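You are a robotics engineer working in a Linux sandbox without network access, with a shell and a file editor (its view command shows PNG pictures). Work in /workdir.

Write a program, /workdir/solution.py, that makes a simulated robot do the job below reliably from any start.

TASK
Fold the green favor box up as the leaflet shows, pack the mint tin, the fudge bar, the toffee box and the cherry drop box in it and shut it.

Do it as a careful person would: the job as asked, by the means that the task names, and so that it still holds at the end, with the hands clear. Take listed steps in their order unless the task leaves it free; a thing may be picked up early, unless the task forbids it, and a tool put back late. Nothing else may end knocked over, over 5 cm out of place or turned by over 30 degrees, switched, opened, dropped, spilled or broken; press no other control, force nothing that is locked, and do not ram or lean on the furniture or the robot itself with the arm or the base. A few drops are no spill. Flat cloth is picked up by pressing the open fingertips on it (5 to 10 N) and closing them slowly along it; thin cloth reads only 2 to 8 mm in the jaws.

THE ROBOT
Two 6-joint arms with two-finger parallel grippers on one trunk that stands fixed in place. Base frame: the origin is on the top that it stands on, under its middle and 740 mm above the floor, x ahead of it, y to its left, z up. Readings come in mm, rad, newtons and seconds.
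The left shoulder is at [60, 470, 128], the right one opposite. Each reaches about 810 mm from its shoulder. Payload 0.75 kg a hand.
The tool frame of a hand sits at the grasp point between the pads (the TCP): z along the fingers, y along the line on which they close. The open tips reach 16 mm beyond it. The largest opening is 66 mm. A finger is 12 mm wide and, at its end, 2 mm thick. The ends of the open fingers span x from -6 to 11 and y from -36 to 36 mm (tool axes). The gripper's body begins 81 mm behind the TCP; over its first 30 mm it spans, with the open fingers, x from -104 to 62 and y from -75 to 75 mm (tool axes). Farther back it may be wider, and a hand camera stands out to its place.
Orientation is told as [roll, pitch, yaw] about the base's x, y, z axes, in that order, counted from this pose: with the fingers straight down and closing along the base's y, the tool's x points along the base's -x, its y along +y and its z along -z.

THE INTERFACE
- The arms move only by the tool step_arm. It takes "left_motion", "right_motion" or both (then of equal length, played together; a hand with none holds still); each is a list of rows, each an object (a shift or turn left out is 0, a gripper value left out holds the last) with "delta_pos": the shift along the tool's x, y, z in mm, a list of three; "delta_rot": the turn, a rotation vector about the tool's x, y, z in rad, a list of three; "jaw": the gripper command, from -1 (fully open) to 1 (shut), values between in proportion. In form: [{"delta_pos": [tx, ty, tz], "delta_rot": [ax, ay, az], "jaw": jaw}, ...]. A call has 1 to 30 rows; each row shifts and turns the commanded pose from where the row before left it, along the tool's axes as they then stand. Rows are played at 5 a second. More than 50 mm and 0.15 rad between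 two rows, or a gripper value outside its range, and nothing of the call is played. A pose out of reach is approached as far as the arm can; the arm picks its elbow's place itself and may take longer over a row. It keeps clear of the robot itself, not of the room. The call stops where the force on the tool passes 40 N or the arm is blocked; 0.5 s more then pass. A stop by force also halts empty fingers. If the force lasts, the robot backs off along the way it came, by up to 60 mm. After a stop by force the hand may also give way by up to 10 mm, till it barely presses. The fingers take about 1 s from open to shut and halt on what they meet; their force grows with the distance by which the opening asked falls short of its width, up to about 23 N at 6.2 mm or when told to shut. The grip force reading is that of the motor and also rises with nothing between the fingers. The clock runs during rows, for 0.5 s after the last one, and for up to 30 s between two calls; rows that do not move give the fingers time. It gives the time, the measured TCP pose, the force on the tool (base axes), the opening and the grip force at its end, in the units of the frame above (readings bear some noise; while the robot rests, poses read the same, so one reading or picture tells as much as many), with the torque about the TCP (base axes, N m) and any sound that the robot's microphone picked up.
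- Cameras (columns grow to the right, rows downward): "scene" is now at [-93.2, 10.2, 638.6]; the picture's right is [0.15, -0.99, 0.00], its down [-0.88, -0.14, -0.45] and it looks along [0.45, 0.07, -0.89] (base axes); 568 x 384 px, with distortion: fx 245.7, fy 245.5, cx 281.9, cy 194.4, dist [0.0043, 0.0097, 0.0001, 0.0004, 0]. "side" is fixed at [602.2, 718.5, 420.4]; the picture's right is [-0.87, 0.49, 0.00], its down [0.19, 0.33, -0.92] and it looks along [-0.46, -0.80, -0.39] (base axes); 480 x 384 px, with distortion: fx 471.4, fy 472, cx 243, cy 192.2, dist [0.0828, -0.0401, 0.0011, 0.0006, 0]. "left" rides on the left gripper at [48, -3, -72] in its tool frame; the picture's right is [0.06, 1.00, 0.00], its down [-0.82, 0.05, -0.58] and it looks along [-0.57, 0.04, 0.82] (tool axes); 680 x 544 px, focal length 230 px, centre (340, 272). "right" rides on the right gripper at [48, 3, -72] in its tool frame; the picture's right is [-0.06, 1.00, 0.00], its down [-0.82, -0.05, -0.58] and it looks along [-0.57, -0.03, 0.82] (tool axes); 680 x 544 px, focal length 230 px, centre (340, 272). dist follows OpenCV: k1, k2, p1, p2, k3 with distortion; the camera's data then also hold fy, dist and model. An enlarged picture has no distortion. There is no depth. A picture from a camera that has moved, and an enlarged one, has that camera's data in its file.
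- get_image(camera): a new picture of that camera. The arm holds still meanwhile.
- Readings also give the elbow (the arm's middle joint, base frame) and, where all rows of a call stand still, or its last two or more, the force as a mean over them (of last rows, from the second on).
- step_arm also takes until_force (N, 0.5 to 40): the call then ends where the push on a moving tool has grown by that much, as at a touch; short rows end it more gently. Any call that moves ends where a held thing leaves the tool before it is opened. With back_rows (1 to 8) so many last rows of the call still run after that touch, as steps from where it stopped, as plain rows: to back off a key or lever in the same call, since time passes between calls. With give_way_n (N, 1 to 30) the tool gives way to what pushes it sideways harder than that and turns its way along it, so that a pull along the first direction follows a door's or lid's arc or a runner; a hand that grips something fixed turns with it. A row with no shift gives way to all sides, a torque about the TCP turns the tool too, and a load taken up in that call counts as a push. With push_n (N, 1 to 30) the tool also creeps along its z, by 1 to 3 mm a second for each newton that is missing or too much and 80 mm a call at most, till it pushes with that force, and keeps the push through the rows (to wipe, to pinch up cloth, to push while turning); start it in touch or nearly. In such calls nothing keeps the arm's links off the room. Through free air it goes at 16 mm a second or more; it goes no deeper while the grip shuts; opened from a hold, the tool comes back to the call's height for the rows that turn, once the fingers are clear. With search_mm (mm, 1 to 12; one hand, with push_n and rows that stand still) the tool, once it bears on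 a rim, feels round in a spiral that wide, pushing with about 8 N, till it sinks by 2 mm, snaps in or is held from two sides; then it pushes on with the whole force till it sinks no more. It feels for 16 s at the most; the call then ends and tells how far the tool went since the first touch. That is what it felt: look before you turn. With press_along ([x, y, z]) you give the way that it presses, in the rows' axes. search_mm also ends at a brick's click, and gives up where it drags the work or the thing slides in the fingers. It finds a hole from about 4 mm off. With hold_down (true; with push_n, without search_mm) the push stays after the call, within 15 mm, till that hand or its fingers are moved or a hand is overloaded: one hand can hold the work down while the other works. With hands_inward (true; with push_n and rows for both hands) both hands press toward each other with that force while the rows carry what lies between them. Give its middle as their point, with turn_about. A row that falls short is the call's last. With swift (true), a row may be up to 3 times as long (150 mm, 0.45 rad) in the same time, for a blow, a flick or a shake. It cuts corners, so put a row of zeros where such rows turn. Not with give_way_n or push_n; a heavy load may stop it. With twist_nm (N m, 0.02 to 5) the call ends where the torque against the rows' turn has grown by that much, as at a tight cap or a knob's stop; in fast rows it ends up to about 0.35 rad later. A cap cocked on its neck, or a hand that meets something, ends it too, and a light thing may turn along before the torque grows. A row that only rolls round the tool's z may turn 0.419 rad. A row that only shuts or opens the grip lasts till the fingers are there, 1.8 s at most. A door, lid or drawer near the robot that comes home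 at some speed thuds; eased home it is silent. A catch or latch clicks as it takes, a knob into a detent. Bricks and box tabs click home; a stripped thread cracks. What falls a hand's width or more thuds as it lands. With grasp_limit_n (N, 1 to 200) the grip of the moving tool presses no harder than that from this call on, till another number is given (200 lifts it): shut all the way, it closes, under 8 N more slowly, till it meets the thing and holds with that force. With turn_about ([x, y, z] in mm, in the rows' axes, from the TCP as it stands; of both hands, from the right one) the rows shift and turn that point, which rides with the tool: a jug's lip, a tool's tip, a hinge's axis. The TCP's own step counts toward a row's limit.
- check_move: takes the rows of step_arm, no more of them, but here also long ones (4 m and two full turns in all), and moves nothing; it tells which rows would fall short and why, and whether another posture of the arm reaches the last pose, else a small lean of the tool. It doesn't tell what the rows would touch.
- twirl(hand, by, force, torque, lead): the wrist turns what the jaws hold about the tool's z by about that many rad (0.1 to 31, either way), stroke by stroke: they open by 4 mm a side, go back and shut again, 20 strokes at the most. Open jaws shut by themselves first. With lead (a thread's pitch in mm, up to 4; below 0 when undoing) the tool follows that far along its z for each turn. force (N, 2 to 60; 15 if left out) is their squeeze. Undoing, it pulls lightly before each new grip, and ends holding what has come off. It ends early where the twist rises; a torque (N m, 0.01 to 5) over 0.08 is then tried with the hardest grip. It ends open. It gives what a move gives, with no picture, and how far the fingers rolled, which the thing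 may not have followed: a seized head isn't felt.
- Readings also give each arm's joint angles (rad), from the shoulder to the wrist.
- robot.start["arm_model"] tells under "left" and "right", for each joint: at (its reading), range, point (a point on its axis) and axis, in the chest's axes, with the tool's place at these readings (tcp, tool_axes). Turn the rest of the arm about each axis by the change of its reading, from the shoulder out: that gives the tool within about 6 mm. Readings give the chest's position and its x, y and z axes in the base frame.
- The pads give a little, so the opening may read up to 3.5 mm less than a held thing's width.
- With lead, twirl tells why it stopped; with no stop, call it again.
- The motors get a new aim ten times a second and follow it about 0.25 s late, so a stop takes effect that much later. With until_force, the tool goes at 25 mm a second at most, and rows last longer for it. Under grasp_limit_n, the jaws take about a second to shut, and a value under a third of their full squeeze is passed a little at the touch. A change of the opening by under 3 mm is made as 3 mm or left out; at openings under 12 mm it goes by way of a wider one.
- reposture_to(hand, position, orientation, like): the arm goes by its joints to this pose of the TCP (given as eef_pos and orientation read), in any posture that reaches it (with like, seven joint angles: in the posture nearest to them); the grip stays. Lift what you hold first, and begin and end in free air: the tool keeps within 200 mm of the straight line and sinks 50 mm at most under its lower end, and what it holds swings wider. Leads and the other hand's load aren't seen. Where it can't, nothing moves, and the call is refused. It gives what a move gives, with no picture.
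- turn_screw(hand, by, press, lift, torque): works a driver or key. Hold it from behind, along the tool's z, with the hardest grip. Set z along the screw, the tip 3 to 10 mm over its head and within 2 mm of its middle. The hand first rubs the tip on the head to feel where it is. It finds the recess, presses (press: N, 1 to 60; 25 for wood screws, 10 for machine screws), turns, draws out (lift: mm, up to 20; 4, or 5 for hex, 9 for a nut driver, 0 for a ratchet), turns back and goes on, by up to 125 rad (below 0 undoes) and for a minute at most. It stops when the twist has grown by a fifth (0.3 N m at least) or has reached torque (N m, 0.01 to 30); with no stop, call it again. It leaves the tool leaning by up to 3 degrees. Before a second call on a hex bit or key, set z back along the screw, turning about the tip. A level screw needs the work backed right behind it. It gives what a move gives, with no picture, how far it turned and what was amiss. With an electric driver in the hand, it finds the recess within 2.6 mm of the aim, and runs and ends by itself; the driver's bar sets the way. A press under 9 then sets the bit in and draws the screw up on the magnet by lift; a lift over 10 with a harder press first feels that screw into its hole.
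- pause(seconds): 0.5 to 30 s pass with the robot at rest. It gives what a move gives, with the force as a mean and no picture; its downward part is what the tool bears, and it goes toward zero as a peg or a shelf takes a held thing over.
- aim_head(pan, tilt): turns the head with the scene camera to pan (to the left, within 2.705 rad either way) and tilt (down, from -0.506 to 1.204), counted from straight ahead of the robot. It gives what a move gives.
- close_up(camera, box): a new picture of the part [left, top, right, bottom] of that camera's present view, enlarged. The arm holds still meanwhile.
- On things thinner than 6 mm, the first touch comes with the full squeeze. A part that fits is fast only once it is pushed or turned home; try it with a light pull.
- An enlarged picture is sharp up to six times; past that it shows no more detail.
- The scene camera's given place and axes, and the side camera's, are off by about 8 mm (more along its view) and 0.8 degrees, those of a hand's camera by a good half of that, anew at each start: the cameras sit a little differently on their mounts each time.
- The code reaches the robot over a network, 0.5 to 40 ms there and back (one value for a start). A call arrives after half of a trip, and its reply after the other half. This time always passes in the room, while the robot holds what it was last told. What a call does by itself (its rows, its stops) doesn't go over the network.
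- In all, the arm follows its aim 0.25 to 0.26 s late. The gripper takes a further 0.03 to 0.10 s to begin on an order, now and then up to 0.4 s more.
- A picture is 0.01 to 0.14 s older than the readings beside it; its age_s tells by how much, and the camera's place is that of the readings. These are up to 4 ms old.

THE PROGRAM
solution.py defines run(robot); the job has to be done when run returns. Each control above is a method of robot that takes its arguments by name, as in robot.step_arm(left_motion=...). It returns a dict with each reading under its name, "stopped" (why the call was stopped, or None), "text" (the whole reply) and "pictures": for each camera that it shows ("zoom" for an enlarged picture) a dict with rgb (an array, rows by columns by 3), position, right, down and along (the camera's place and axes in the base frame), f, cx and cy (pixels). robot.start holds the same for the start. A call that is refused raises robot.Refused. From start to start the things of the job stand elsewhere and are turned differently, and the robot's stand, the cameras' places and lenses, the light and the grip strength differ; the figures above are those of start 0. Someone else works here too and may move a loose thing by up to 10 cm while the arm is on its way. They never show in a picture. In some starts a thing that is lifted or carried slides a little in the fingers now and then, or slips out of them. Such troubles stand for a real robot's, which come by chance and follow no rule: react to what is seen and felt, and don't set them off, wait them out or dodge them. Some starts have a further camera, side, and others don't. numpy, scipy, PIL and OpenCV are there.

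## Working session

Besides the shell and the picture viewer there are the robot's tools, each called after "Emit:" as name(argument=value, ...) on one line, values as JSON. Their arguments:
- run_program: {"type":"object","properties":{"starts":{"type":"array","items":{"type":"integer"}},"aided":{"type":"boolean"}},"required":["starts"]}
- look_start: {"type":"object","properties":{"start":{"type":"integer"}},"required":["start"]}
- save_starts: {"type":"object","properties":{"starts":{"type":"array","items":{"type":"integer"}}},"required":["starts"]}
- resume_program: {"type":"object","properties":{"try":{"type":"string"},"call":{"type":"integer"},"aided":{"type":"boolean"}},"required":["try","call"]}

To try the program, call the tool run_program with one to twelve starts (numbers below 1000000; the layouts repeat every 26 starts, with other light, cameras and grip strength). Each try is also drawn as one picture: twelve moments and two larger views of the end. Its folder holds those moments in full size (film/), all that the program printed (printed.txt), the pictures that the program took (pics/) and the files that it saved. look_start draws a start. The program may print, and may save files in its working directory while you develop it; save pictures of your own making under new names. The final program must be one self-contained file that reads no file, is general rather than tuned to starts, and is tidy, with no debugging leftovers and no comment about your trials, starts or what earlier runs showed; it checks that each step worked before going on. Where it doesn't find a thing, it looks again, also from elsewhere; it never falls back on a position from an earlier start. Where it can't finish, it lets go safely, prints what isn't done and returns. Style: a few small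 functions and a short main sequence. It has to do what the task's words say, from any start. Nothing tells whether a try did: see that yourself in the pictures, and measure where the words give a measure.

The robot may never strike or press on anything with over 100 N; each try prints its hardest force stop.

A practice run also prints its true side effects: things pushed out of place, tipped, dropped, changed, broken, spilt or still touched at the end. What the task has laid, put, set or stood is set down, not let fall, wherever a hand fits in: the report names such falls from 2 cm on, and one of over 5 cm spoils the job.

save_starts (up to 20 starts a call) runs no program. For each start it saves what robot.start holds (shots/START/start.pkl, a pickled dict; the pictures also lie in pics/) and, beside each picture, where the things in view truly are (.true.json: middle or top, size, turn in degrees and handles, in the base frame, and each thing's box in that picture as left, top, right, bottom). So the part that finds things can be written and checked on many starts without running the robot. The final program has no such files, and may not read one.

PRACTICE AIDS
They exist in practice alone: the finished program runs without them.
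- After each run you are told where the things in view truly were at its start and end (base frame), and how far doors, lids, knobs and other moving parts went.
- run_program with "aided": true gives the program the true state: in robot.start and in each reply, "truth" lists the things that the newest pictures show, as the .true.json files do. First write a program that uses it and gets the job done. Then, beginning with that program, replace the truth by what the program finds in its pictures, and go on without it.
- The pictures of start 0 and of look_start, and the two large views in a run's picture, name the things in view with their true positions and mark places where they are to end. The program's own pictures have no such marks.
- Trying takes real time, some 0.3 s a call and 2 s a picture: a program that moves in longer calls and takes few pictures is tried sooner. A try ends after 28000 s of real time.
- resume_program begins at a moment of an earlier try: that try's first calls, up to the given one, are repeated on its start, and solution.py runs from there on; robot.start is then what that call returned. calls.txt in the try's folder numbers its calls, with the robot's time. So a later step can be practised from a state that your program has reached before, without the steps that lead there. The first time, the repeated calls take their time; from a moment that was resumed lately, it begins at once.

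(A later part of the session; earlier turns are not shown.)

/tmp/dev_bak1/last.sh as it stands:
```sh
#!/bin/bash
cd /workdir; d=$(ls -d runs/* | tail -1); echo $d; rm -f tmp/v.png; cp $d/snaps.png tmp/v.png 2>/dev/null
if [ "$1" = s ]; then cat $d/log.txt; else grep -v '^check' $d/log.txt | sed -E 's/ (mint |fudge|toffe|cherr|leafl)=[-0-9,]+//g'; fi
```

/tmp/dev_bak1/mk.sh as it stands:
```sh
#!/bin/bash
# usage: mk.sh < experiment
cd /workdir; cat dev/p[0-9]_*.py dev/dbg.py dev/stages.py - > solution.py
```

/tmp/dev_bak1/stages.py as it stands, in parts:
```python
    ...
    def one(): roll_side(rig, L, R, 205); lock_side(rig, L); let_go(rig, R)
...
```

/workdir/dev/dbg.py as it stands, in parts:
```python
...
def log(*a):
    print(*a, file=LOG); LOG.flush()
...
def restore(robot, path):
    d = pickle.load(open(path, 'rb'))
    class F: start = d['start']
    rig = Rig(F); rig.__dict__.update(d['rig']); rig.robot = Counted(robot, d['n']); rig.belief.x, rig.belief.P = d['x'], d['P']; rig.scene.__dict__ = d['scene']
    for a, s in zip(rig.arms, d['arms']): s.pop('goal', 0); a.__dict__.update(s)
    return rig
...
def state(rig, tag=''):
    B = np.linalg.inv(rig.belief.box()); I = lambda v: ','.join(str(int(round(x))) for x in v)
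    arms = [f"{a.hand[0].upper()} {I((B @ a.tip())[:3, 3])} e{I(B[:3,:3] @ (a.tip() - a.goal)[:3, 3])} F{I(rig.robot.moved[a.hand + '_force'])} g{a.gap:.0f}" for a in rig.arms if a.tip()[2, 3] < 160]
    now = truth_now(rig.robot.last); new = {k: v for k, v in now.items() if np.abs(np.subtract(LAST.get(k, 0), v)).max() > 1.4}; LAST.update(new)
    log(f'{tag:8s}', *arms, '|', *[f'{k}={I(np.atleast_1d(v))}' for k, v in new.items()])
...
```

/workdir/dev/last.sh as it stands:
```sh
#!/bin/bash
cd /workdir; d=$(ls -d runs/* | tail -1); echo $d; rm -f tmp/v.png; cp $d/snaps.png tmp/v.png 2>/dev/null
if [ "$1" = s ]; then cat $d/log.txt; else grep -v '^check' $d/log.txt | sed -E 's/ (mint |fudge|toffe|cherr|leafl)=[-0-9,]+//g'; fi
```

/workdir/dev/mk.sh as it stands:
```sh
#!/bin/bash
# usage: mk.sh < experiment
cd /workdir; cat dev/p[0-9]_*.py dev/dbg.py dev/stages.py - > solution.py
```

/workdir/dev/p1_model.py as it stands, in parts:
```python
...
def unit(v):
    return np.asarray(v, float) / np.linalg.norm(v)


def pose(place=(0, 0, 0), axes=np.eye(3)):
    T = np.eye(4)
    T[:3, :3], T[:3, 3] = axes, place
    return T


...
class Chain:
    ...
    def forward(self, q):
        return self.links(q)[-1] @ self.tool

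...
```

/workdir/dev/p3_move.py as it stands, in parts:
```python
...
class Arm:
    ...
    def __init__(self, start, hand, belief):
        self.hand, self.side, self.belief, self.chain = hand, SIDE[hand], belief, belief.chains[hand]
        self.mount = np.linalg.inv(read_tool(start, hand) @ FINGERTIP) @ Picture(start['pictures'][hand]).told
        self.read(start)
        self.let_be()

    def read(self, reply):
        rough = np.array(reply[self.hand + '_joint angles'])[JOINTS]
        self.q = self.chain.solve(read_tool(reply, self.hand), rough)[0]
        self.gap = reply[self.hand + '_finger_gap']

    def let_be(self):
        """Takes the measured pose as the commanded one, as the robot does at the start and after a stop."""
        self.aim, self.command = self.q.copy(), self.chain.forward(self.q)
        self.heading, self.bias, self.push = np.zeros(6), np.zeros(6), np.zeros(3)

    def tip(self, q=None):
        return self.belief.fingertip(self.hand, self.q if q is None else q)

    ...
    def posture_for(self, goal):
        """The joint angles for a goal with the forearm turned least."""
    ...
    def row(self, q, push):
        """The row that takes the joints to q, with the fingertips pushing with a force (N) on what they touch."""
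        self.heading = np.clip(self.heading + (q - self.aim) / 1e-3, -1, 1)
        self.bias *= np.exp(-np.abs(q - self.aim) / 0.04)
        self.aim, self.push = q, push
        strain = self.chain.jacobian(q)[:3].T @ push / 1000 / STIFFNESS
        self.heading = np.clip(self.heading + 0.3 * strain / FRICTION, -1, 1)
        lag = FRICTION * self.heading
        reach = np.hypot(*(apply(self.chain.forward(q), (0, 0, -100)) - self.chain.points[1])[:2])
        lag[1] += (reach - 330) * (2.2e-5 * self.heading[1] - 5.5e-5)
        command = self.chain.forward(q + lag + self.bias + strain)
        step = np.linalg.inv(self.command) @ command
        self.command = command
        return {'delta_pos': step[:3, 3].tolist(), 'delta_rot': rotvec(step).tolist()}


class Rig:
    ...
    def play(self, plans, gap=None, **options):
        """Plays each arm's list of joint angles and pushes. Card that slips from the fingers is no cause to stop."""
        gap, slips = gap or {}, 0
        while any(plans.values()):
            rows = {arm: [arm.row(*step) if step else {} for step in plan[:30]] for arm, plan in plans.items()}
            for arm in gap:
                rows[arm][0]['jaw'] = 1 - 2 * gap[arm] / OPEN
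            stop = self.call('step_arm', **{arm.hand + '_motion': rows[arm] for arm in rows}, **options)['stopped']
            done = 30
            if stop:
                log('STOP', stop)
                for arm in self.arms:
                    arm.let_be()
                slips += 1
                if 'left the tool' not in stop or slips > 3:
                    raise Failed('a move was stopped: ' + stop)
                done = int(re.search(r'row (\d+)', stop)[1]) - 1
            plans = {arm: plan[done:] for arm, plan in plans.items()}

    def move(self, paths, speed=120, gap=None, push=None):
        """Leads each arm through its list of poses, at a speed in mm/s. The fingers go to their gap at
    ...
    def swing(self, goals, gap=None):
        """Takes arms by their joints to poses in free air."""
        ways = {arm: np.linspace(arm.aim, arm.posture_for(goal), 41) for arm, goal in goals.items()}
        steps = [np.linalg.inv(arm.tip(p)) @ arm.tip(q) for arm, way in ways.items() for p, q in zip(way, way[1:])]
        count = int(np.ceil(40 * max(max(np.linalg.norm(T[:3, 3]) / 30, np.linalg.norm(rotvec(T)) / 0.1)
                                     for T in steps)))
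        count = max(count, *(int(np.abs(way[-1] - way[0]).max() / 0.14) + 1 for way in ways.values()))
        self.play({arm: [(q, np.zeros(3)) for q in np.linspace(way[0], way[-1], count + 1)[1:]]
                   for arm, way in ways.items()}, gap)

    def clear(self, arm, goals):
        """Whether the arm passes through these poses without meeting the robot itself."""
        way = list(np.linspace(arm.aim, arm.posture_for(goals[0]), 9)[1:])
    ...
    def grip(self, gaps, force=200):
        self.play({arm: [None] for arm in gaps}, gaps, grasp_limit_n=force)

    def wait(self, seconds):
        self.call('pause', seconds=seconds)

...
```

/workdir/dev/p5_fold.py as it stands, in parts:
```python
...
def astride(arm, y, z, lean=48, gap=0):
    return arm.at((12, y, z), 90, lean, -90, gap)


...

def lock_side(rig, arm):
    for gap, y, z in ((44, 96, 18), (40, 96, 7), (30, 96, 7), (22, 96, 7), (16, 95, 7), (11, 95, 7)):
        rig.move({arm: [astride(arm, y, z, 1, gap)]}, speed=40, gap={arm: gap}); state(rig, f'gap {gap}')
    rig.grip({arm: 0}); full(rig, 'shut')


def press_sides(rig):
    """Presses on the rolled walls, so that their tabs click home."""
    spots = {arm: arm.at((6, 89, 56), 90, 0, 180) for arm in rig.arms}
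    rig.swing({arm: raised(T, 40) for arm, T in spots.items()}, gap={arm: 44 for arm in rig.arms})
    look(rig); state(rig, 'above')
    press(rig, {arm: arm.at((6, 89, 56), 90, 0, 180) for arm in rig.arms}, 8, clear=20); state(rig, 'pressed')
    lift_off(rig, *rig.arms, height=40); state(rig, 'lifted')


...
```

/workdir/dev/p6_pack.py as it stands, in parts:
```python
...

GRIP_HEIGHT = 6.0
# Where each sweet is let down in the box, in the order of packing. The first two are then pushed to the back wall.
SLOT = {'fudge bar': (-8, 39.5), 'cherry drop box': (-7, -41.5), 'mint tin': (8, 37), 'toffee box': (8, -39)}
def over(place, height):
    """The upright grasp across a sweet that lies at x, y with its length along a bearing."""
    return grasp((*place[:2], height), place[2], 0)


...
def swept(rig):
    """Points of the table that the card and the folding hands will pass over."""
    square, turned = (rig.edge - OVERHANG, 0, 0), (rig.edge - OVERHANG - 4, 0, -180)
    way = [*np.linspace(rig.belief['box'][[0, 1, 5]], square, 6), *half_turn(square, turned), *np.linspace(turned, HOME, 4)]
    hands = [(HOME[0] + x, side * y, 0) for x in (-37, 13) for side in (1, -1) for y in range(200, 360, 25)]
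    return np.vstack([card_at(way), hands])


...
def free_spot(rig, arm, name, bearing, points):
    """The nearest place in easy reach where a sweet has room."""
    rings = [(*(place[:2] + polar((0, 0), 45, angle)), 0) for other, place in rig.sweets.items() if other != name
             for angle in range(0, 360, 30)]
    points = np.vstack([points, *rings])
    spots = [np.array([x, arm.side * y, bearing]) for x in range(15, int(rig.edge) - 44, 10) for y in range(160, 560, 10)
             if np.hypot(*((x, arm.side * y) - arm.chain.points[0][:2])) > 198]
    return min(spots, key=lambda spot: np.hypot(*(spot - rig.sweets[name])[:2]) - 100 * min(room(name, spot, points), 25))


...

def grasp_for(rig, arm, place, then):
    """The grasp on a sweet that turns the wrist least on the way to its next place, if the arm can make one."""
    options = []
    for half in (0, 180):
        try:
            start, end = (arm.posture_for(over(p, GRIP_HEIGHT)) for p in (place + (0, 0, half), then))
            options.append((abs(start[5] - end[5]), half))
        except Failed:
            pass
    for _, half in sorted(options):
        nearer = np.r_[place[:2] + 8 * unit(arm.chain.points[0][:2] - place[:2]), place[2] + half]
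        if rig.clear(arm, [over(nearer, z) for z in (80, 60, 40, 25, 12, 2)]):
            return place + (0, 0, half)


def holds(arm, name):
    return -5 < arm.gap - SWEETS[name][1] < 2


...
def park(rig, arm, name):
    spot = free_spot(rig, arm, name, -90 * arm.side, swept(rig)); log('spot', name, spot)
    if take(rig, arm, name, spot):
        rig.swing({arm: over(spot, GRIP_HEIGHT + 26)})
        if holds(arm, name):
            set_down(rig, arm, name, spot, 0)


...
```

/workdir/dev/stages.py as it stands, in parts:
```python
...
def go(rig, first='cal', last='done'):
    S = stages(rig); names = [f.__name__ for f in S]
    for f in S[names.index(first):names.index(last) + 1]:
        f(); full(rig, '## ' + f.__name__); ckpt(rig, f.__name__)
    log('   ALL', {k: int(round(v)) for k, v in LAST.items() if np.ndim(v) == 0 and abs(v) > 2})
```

```bash
cd /workdir; python3 - <<'E'
p='dev/p5_fold.py'; s=open(p).read()
a=s.index("def lock_side"); b=s.index("def press_sides")
s=s[:a]+'''def squeeze(rig, *arms):
    """Shuts the fingers slowly on rolled walls, so that their tabs have time to drop into the slots."""
    rig.move({arm: [astride(arm, 88, 8, 1)] for arm in arms}, speed=15); state(rig, 'centred')
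    t0 = rig.reply['time_s']
    rig.grip({arm: 0 for arm in arms}, force=6); state(rig, f"slow {rig.reply['time_s'] - t0:.1f}")
    rig.wait(1); state(rig, 'slow')
    rig.grip({arm: 0 for arm in arms}); state(rig, 'shut')


def lock_side(rig, arm):
    for gap, y, z in ((44, 96, 18), (40, 96, 7), (30, 96, 7), (24, 96, 7)):
        rig.move({arm: [astride(arm, y, z, 1, gap)]}, speed=40, gap={arm: gap}); state(rig, f'gap {gap}')
    squeeze(rig, arm)


'''+s[b:]
open(p,'w').write(s)

p='dev/p3_move.py'; s=open(p).read()
s=s.replace("        self.read(start)\n        self.let_be()","        self.sag = np.zeros(3)\n        self.read(start)\n        self.let_be()")
s=s.replace("        command = self.chain.forward(q + lag + self.bias + strain)","        command = pose(-self.sag) @ self.chain.forward(q + lag + self.bias + strain)")
s=s.replace('''                   for arm, way in ways.items()}, gap)
''','''                   for arm, way in ways.items()}, gap)
        for arm in goals:
            arm.sag = np.clip(arm.sag + 0.3 * (arm.tip() - arm.goal)[:3, 3], -8, 8)
''')
s=s.replace('''            done = 30
            if stop:''','''            done = 30
            if 'short by' in self.reply['text']:
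                stop = 'the pose is out of reach'
            if stop:''')
s=s.replace('''        """Takes arms by their joints to poses in free air."""''','''        """Takes arms by their joints to poses in free air, and learns there how far they sag."""''')
open(p,'w').write(s)

p='dev/p6_pack.py'; s=open(p).read()
a=s.index("def grasp_for"); b=s.index("def holds")
s=s[:a]+'''def wrist_roll(arm, place):
    try:
        return arm.posture_for(over(place, GRIP_HEIGHT))[5]
    except Failed:
        return 10


def grasp_for(rig, arm, place, then):
    """The grasp on a sweet that turns the wrist least on the way to its next place, if the arm can make one."""
    inward = arm.chain.points[0][:2] - place[:2]
    for option in sorted((place, place + HALF_TURN), key=lambda p: abs(wrist_roll(arm, p) - wrist_roll(arm, then))):
        nearer = option + (*(12 * unit(inward)), 0)
        if np.linalg.norm(inward) > 178 and wrist_roll(arm, nearer) < 10 \\
                and rig.clear(arm, [over(nearer, z) for z in (80, 60, 40, 25, 12, 0)]):
            return option


'''+s[b:]
s=s.replace("GRIP_HEIGHT = 6.0\n","GRIP_HEIGHT, HALF_TURN = 6.0, np.array([0, 0, 180])\n")
s=s.replace('''swept(rig)); log('spot', name, spot)
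''','''swept(rig)); log('spot', name, spot)
    spot = min(spot, spot + HALF_TURN, key=lambda option: abs(wrist_roll(arm, option)))
''').replace("[0][:2])) > 198]","[0][:2])) > 205]")
open(p,'w').write(s)
E
dev/mk.sh <<'E'
def experiment(robot):
    rig = restore(robot, '/workdir/runs/054_start7/ck_ears.pkl')
    go(rig, 'sides', 'sides')
E
```

```text
(no output)
```

Emit:
resume_program(try="054_start7", call=222, aided=true)

```text
start 7: the program ran to its end; ended at 454 s after 74 calls; force stops 0; side effects: none; picture: runs/055_start7/film.png
truly, at the start (base frame, mm): green favor box middle [220.0, -121.0, 2.0], turned 85.0 degrees; mint tin middle [80.0, -299.0, 9.0], turned 0.0 degrees; green favor box inside top [216.0, -121.0, 3.0], turned 85.0 degrees; fudge bar middle [235.0, -371.0, 9.0], turned -94.0 degrees; toffee box middle [225.0, 150.0, 9.0], turned 79.0 degrees; cherry drop box middle [113.0, 320.0, 9.0], turned 68.0 degrees; green favor box left inner wall middle [205.0, -300.0, 2.0], turned to 0.0 degrees (shut 90.0, open 0.0); green favor box left front ear middle [289.0, -241.0, 2.0], turned to -0.0 degrees (shut 90.0, open 0.0); green favor box left wall top middle [207.0, -271.0, 2.0], turned to 0.0 degrees (shut 90.0, open 0.0); green favor box left outer wall middle [210.0, -241.0, 2.0], turned to -0.0 degrees (shut 90.0, open 0.0)
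truly, at the end (base frame, mm): green favor box middle [242.0, 1.0, 2.0], turned -89.0 degrees; mint tin middle [80.0, -299.0, 9.0], turned 0.0 degrees; green favor box inside top [246.0, 1.0, 3.0], turned -89.0 degrees; fudge bar middle [258.0, -415.0, 9.0], turned -90.0 degrees; toffee box middle [296.0, 346.0, 9.0], turned 90.0 degrees; cherry drop box middle [113.0, 320.0, 9.0], turned 68.0 degrees; green favor box left lid wing middle [331.0, 104.0, 94.0], turned to 0.0 degrees (shut 90.0, open 0.0); green favor box right lid wing middle [334.0, -98.0, 94.0], turned to -0.5 degrees (shut 90.0, open 0.0); green favor box right wall top middle [244.0, -89.0, 55.0], turned to 86.7 degrees (shut 90.0, open 0.0); green favor box left wall top middle [240.0, 91.0, 55.0], turned to 87.4 degrees (shut 90.0, open 0.0); green favor box right outer wall middle [244.0, -92.0, 28.0], turned to 89.5 degrees (shut 90.0, open 0.0); green favor box left outer wall middle [240.0, 95.0, 28.0], turned to 89.5 degrees (shut 90.0, open 0.0); green favor box right inner wall middle [244.0, -85.0, 29.0], turned to 92.5 degrees (shut 90.0, open 0.0); green favor box left inner wall middle [240.0, 87.0, 29.0], turned to 91.8 degrees (shut 90.0, open 0.0); green favor box left front ear middle [210.0, 91.0, 27.0], turned to 89.5 degrees (shut 90.0, open 0.0); green favor box tuck flap middle [382.0, 4.0, 149.0], turned to -0.0 degrees (shut 90.0, open 0.0)
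truly, parts that move: green favor box left inner wall turns from 90 (shut) to 0 (open) degrees: 0 at the start, 0 to 109.7 on the way, 91.8 at the end; green favor box left front ear turns from 90 (shut) to 0 (open) degrees: -0 at the start, -52.9 to 155.1 on the way, 89.5 at the end; green favor box left wall top turns from 90 (shut) to 0 (open) degrees: 0 at the start, 0 to 99 on the way, 87.4 at the end; green favor box left outer wall turns from 90 (shut) to 0 (open) degrees: -0 at the start, -0.1 to 90.5 on the way, 89.5 at the end; green favor box front wall turns from 90 (shut) to 0 (open) degrees: 0 at the start, 0 to 153.3 on the way, 87 at the end; green favor box left back ear turns from 90 (shut) to 0 (open) degrees: 0 at the start, -32.6 to 151 on the way, 89.5 at the end; green favor box back wall turns from 90 (shut) to 0 (open) degrees: -0 at the start, -0.1 to 155.2 on the way, 86.1 at the end; green favor box right inner wall turns from 90 (shut) to 0 (open) degrees: 0 at the start, 0 to 108.8 on the way, 92.5 at the end
```

```bash
cd /workdir; dev/last.sh
```

```text
runs/055_start7
ear      L -31,-92,21 e-1,-2,-6 F-1,-1,3 g2 R 55,52,22 e0,4,-6 F1,5,1 g2 | box=241,2,2,-178,0 back ear-=88 front ear+=88 front ear-=90 front=87 back=79 back ear+=89
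upright  L -27,-92,17 e-1,-2,-5 F0,-2,7 g2 R 55,52,22 e0,4,-6 F2,4,0 g2 |
righted  L 4,-91,81 e-1,-1,-4 F0,1,-4 g40 R 55,52,22 e0,4,-6 F1,2,0 g2 |
lifted   L 11,-222,7 e-1,0,0 F0,-1,2 g0 R 54,55,38 e-2,4,-7 F2,7,-2 g2 | box=243,1,17,-179,8 front=82 outer+=3 back=87
up       L 10,-103,69 e-2,-1,-4 F-2,7,1 g48 R 53,52,22 e-2,4,-6 F-1,-7,8 g2 | box=244,1,2,-180,0 top-=9 inner-=7 outer-=90 front=87 back ear-=90 outer+=1
down     L 10,-74,36 e-2,0,-1 F-2,7,2 g48 R 53,52,22 e-2,4,-6 F-1,-6,7 g2 | top-=99 inner-=14
gap 44   L 10,-74,17 e-2,0,-2 F-3,6,1 g44 R 53,52,22 e-2,4,-6 F-1,-6,7 g2 | inner-=40
gap 40   L 11,-77,4 e-1,-1,-4 F0,-4,4 g40 R 53,52,22 e-2,4,-6 F0,-4,6 g2 | inner-=49
STOP stopped in row 1 (left hand): the held thing left the tool; the commanded pose is now the measured one
gap 30   L 13,-81,8 e1,0,1 F3,-10,-2 g30 R 54,51,22 e1,0,0 F0,2,0 g2 | box=243,3,2,-179,0 inner-=59 outer-=89 top-=97
gap 24   L 13,-83,9 e1,1,1 F3,-8,0 g26 R 54,51,22 e1,0,0 F0,1,0 g2 | inner-=65 top-=96
centred  L 14,-84,10 e2,4,2 F1,-12,0 g25 R 54,50,22 e1,-2,0 F1,3,0 g2 |
slow 0.7 L 14,-85,10 e2,3,2 F2,-12,-2 g25 R 54,49,22 e1,-2,0 F1,2,0 g2 | inner-=66
slow     L 14,-85,11 e2,3,3 F2,-10,-2 g25 R 54,49,22 e1,-2,1 F1,3,-1 g2 | box=242,5,3,-179,1 top-=94
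shut     L 11,-89,10 e-1,-1,2 F2,-3,-3 g8 R 54,52,22 e0,1,0 F0,-1,1 g2 | box=244,1,2,-180,0 inner-=110 top-=70
lifted   L 12,-89,14 e0,0,1 F3,-9,-1 g8 R 13,221,8 e1,-1,1 F4,0,-4 g0 | box=243,1,14,-179,5
up       L 12,-91,9 e0,-3,1 F-2,7,4 g8 R 12,100,74 e-1,-1,2 F-3,-6,1 g47 | box=243,2,4,-179,1 inner-=106 inner+=6 top-=74 top+=7 outer+=90 front ear+=90
down     L 12,-90,9 e0,-2,1 F-1,7,4 g8 R 12,72,40 e0,-1,3 F-1,-5,1 g47 | box=243,2,2,-179,0 top+=95 inner+=10
gap 44   L 12,-90,9 e0,-2,1 F-1,6,5 g8 R 11,72,23 e-1,-2,4 F-3,-5,2 g44 | inner+=33 top+=98
gap 40   L 12,-90,9 e0,-2,1 F-1,3,4 g8 R 11,76,9 e-1,0,2 F1,3,2 g40 | inner+=48
gap 30   L 13,-89,9 e1,-1,1 F-1,2,2 g8 R 12,81,8 e0,0,0 F4,8,-2 g30 | inner-=104 inner+=61 outer+=89 top-=76
gap 24   L 14,-88,9 e2,0,1 F-1,0,2 g8 R 13,84,8 e1,-1,1 F3,9,0 g25 | box=241,-1,4,-179,2 inner+=72 top+=91
centred  L 15,-87,9 e3,1,1 F-2,-2,1 g8 R 14,85,10 e2,-3,2 F2,12,-3 g24 | inner+=73
STOP stopped in row 1 (right hand): the held thing left the tool; the commanded pose is now the measured one
slow 2.2 L 15,-87,9 e0,0,0 F-1,-2,0 g8 R 14,87,10 e0,0,0 F0,0,0 g20 | inner+=85 top+=82
slow     L 15,-87,9 e0,0,0 F0,-1,0 g8 R 14,87,10 e0,0,0 F0,1,-1 g20 |
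shut     L 14,-89,9 e-1,-2,0 F0,3,3 g8 R 12,90,9 e-2,3,-1 F-1,-5,0 g8 | outer-=90 inner+=109 top+=71
CKPT rolled call 285 t 437.4
  CLOSE {('l', 'hand'): (13, 'rail', '2/16'), ('r', 'hand'): (12, 'rail', '2/16')}
look [97.3] 0.61 [ 239.    -2.9 -179. ] {}
above    L 5,-91,99 e-1,-1,3 F0,1,-4 g44 R 3,89,100 e-3,1,4 F0,0,-3 g44 | box=242,1,2,-179,0 top+=77 inner-=102 inner+=102
  SOUND ['heard: click, click']
  SOUND ['heard: click, click']
pressed  L 7,-88,57 e1,1,1 F3,-4,16 g44 R 5,91,56 e-1,2,0 F1,-1,13 g44 | top-=86 top+=85 inner-=94 inner+=94
lifted   L 8,-89,108 e2,0,2 F0,2,-4 g44 R 4,89,107 e-2,0,1 F0,1,-4 g44 | top+=87 inner+=92 inner-=92
look [98.  90.4 81.5 90.7 83.  74.  82.1 74.5 65.5] 0.36 [ 236.2   -2.3 -178.8] {'outer+': 90, 'top+': 88, 'inner+': 92, 'outer-': 90, 'top-': 88, 'inner-': 92}
clicks 4
## sides |
CKPT sides call 296 t 452.8
   ALL {'back ear-': 90, 'front ear+': 90, 'front ear-': 90, 'front': 87, 'back': 87, 'back ear+': 89, 'outer+': 89, 'top-': 86, 'inner-': 92, 'outer-': 90, 'inner+': 92, 'top+': 87}
```

```bash
cd /workdir; ls dev; wc -l dev/*.py; cat dev/mk.sh; cat dev/stages.py
```

```text
base0.py
cal1.py
cal2.py
col.py
dbg.py
dry.py
flat.py
fr1.py
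last.sh
layouts.py
lg.sh
mk.sh
off.py
off1.py
old_p5.txt
p1_model.py
p2_see.py
p3_move.py
p4_cal.py
p5_fold.py
p6_pack.py
p7_lid.py
rect.py
stages.py
sum.sh
tab.py
tip1.py
tip2.py
    77 dev/base0.py
    26 dev/cal1.py
    35 dev/cal2.py
    84 dev/col.py
   149 dev/dbg.py
    37 dev/dry.py
    61 dev/flat.py
    20 dev/fr1.py
     9 dev/layouts.py
    22 dev/off.py
    23 dev/off1.py
   217 dev/p1_model.py
   285 dev/p2_see.py
   197 dev/p3_move.py
    39 dev/p4_cal.py
   349 dev/p5_fold.py
   204 dev/p6_pack.py
   115 dev/p7_lid.py
    20 dev/rect.py
    35 dev/stages.py
    12 dev/tab.py
    18 dev/tip1.py
    60 dev/tip2.py
  2094 total
#!/bin/bash
# usage: mk.sh < experiment
cd /workdir; cat dev/p[0-9]_*.py dev/dbg.py dev/stages.py - > solution.py
def carry_out(rig, act, is_done):
    for _ in range(3):
        try:
            act(rig)
        except Failed as trouble:
            log('TROUBLE', trouble)
        retreat(rig)
        if is_done(rig):
            return
        log('NOT DONE', act.__name__)
        if STRICT: break
    raise Failed(act.__name__)
STRICT = False
def stages(rig):
    L, R = rig.arms
    def cal(): calibrate(rig); stand_by(rig, L, R)
    def clear(): clear_table(rig)
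    def square(): carry_out(rig, square_up, is_square)
    def front(): carry_out(rig, raise_front, front_stands)
    def turned(): carry_out(rig, turn_round, is_turned)
    def back(): carry_out(rig, raise_back, back_stands)
    def ears(): carry_out(rig, fold_ears, ears_are_in)
    def sides(): carry_out(rig, fold_sides, sides_are_locked)
    def packed():
        for name in SLOT: pack(rig, name)
        look(rig, {'lid': -41, 'tuck': 0, 'wing+': 0, 'wing-': 0}, spread=6)
    def flaps(): fold_flaps(rig)
    def wings(): shut(rig)
    def done(): shut2(rig); stand_by(rig, L, R); rig.wait(20); look(rig, {'lid': 90, 'tuck': 88, 'wing+': 88, 'wing-': 88})
    return [cal, clear, square, front, turned, back, ears, sides, packed, flaps, wings, done]
def go(rig, first='cal', last='done'):
    S = stages(rig); names = [f.__name__ for f in S]
    for f in S[names.index(first):names.index(last) + 1]:
        f(); full(rig, '## ' + f.__name__); ckpt(rig, f.__name__)
    log('   ALL', {k: int(round(v)) for k, v in LAST.items() if np.ndim(v) == 0 and abs(v) > 2})
```

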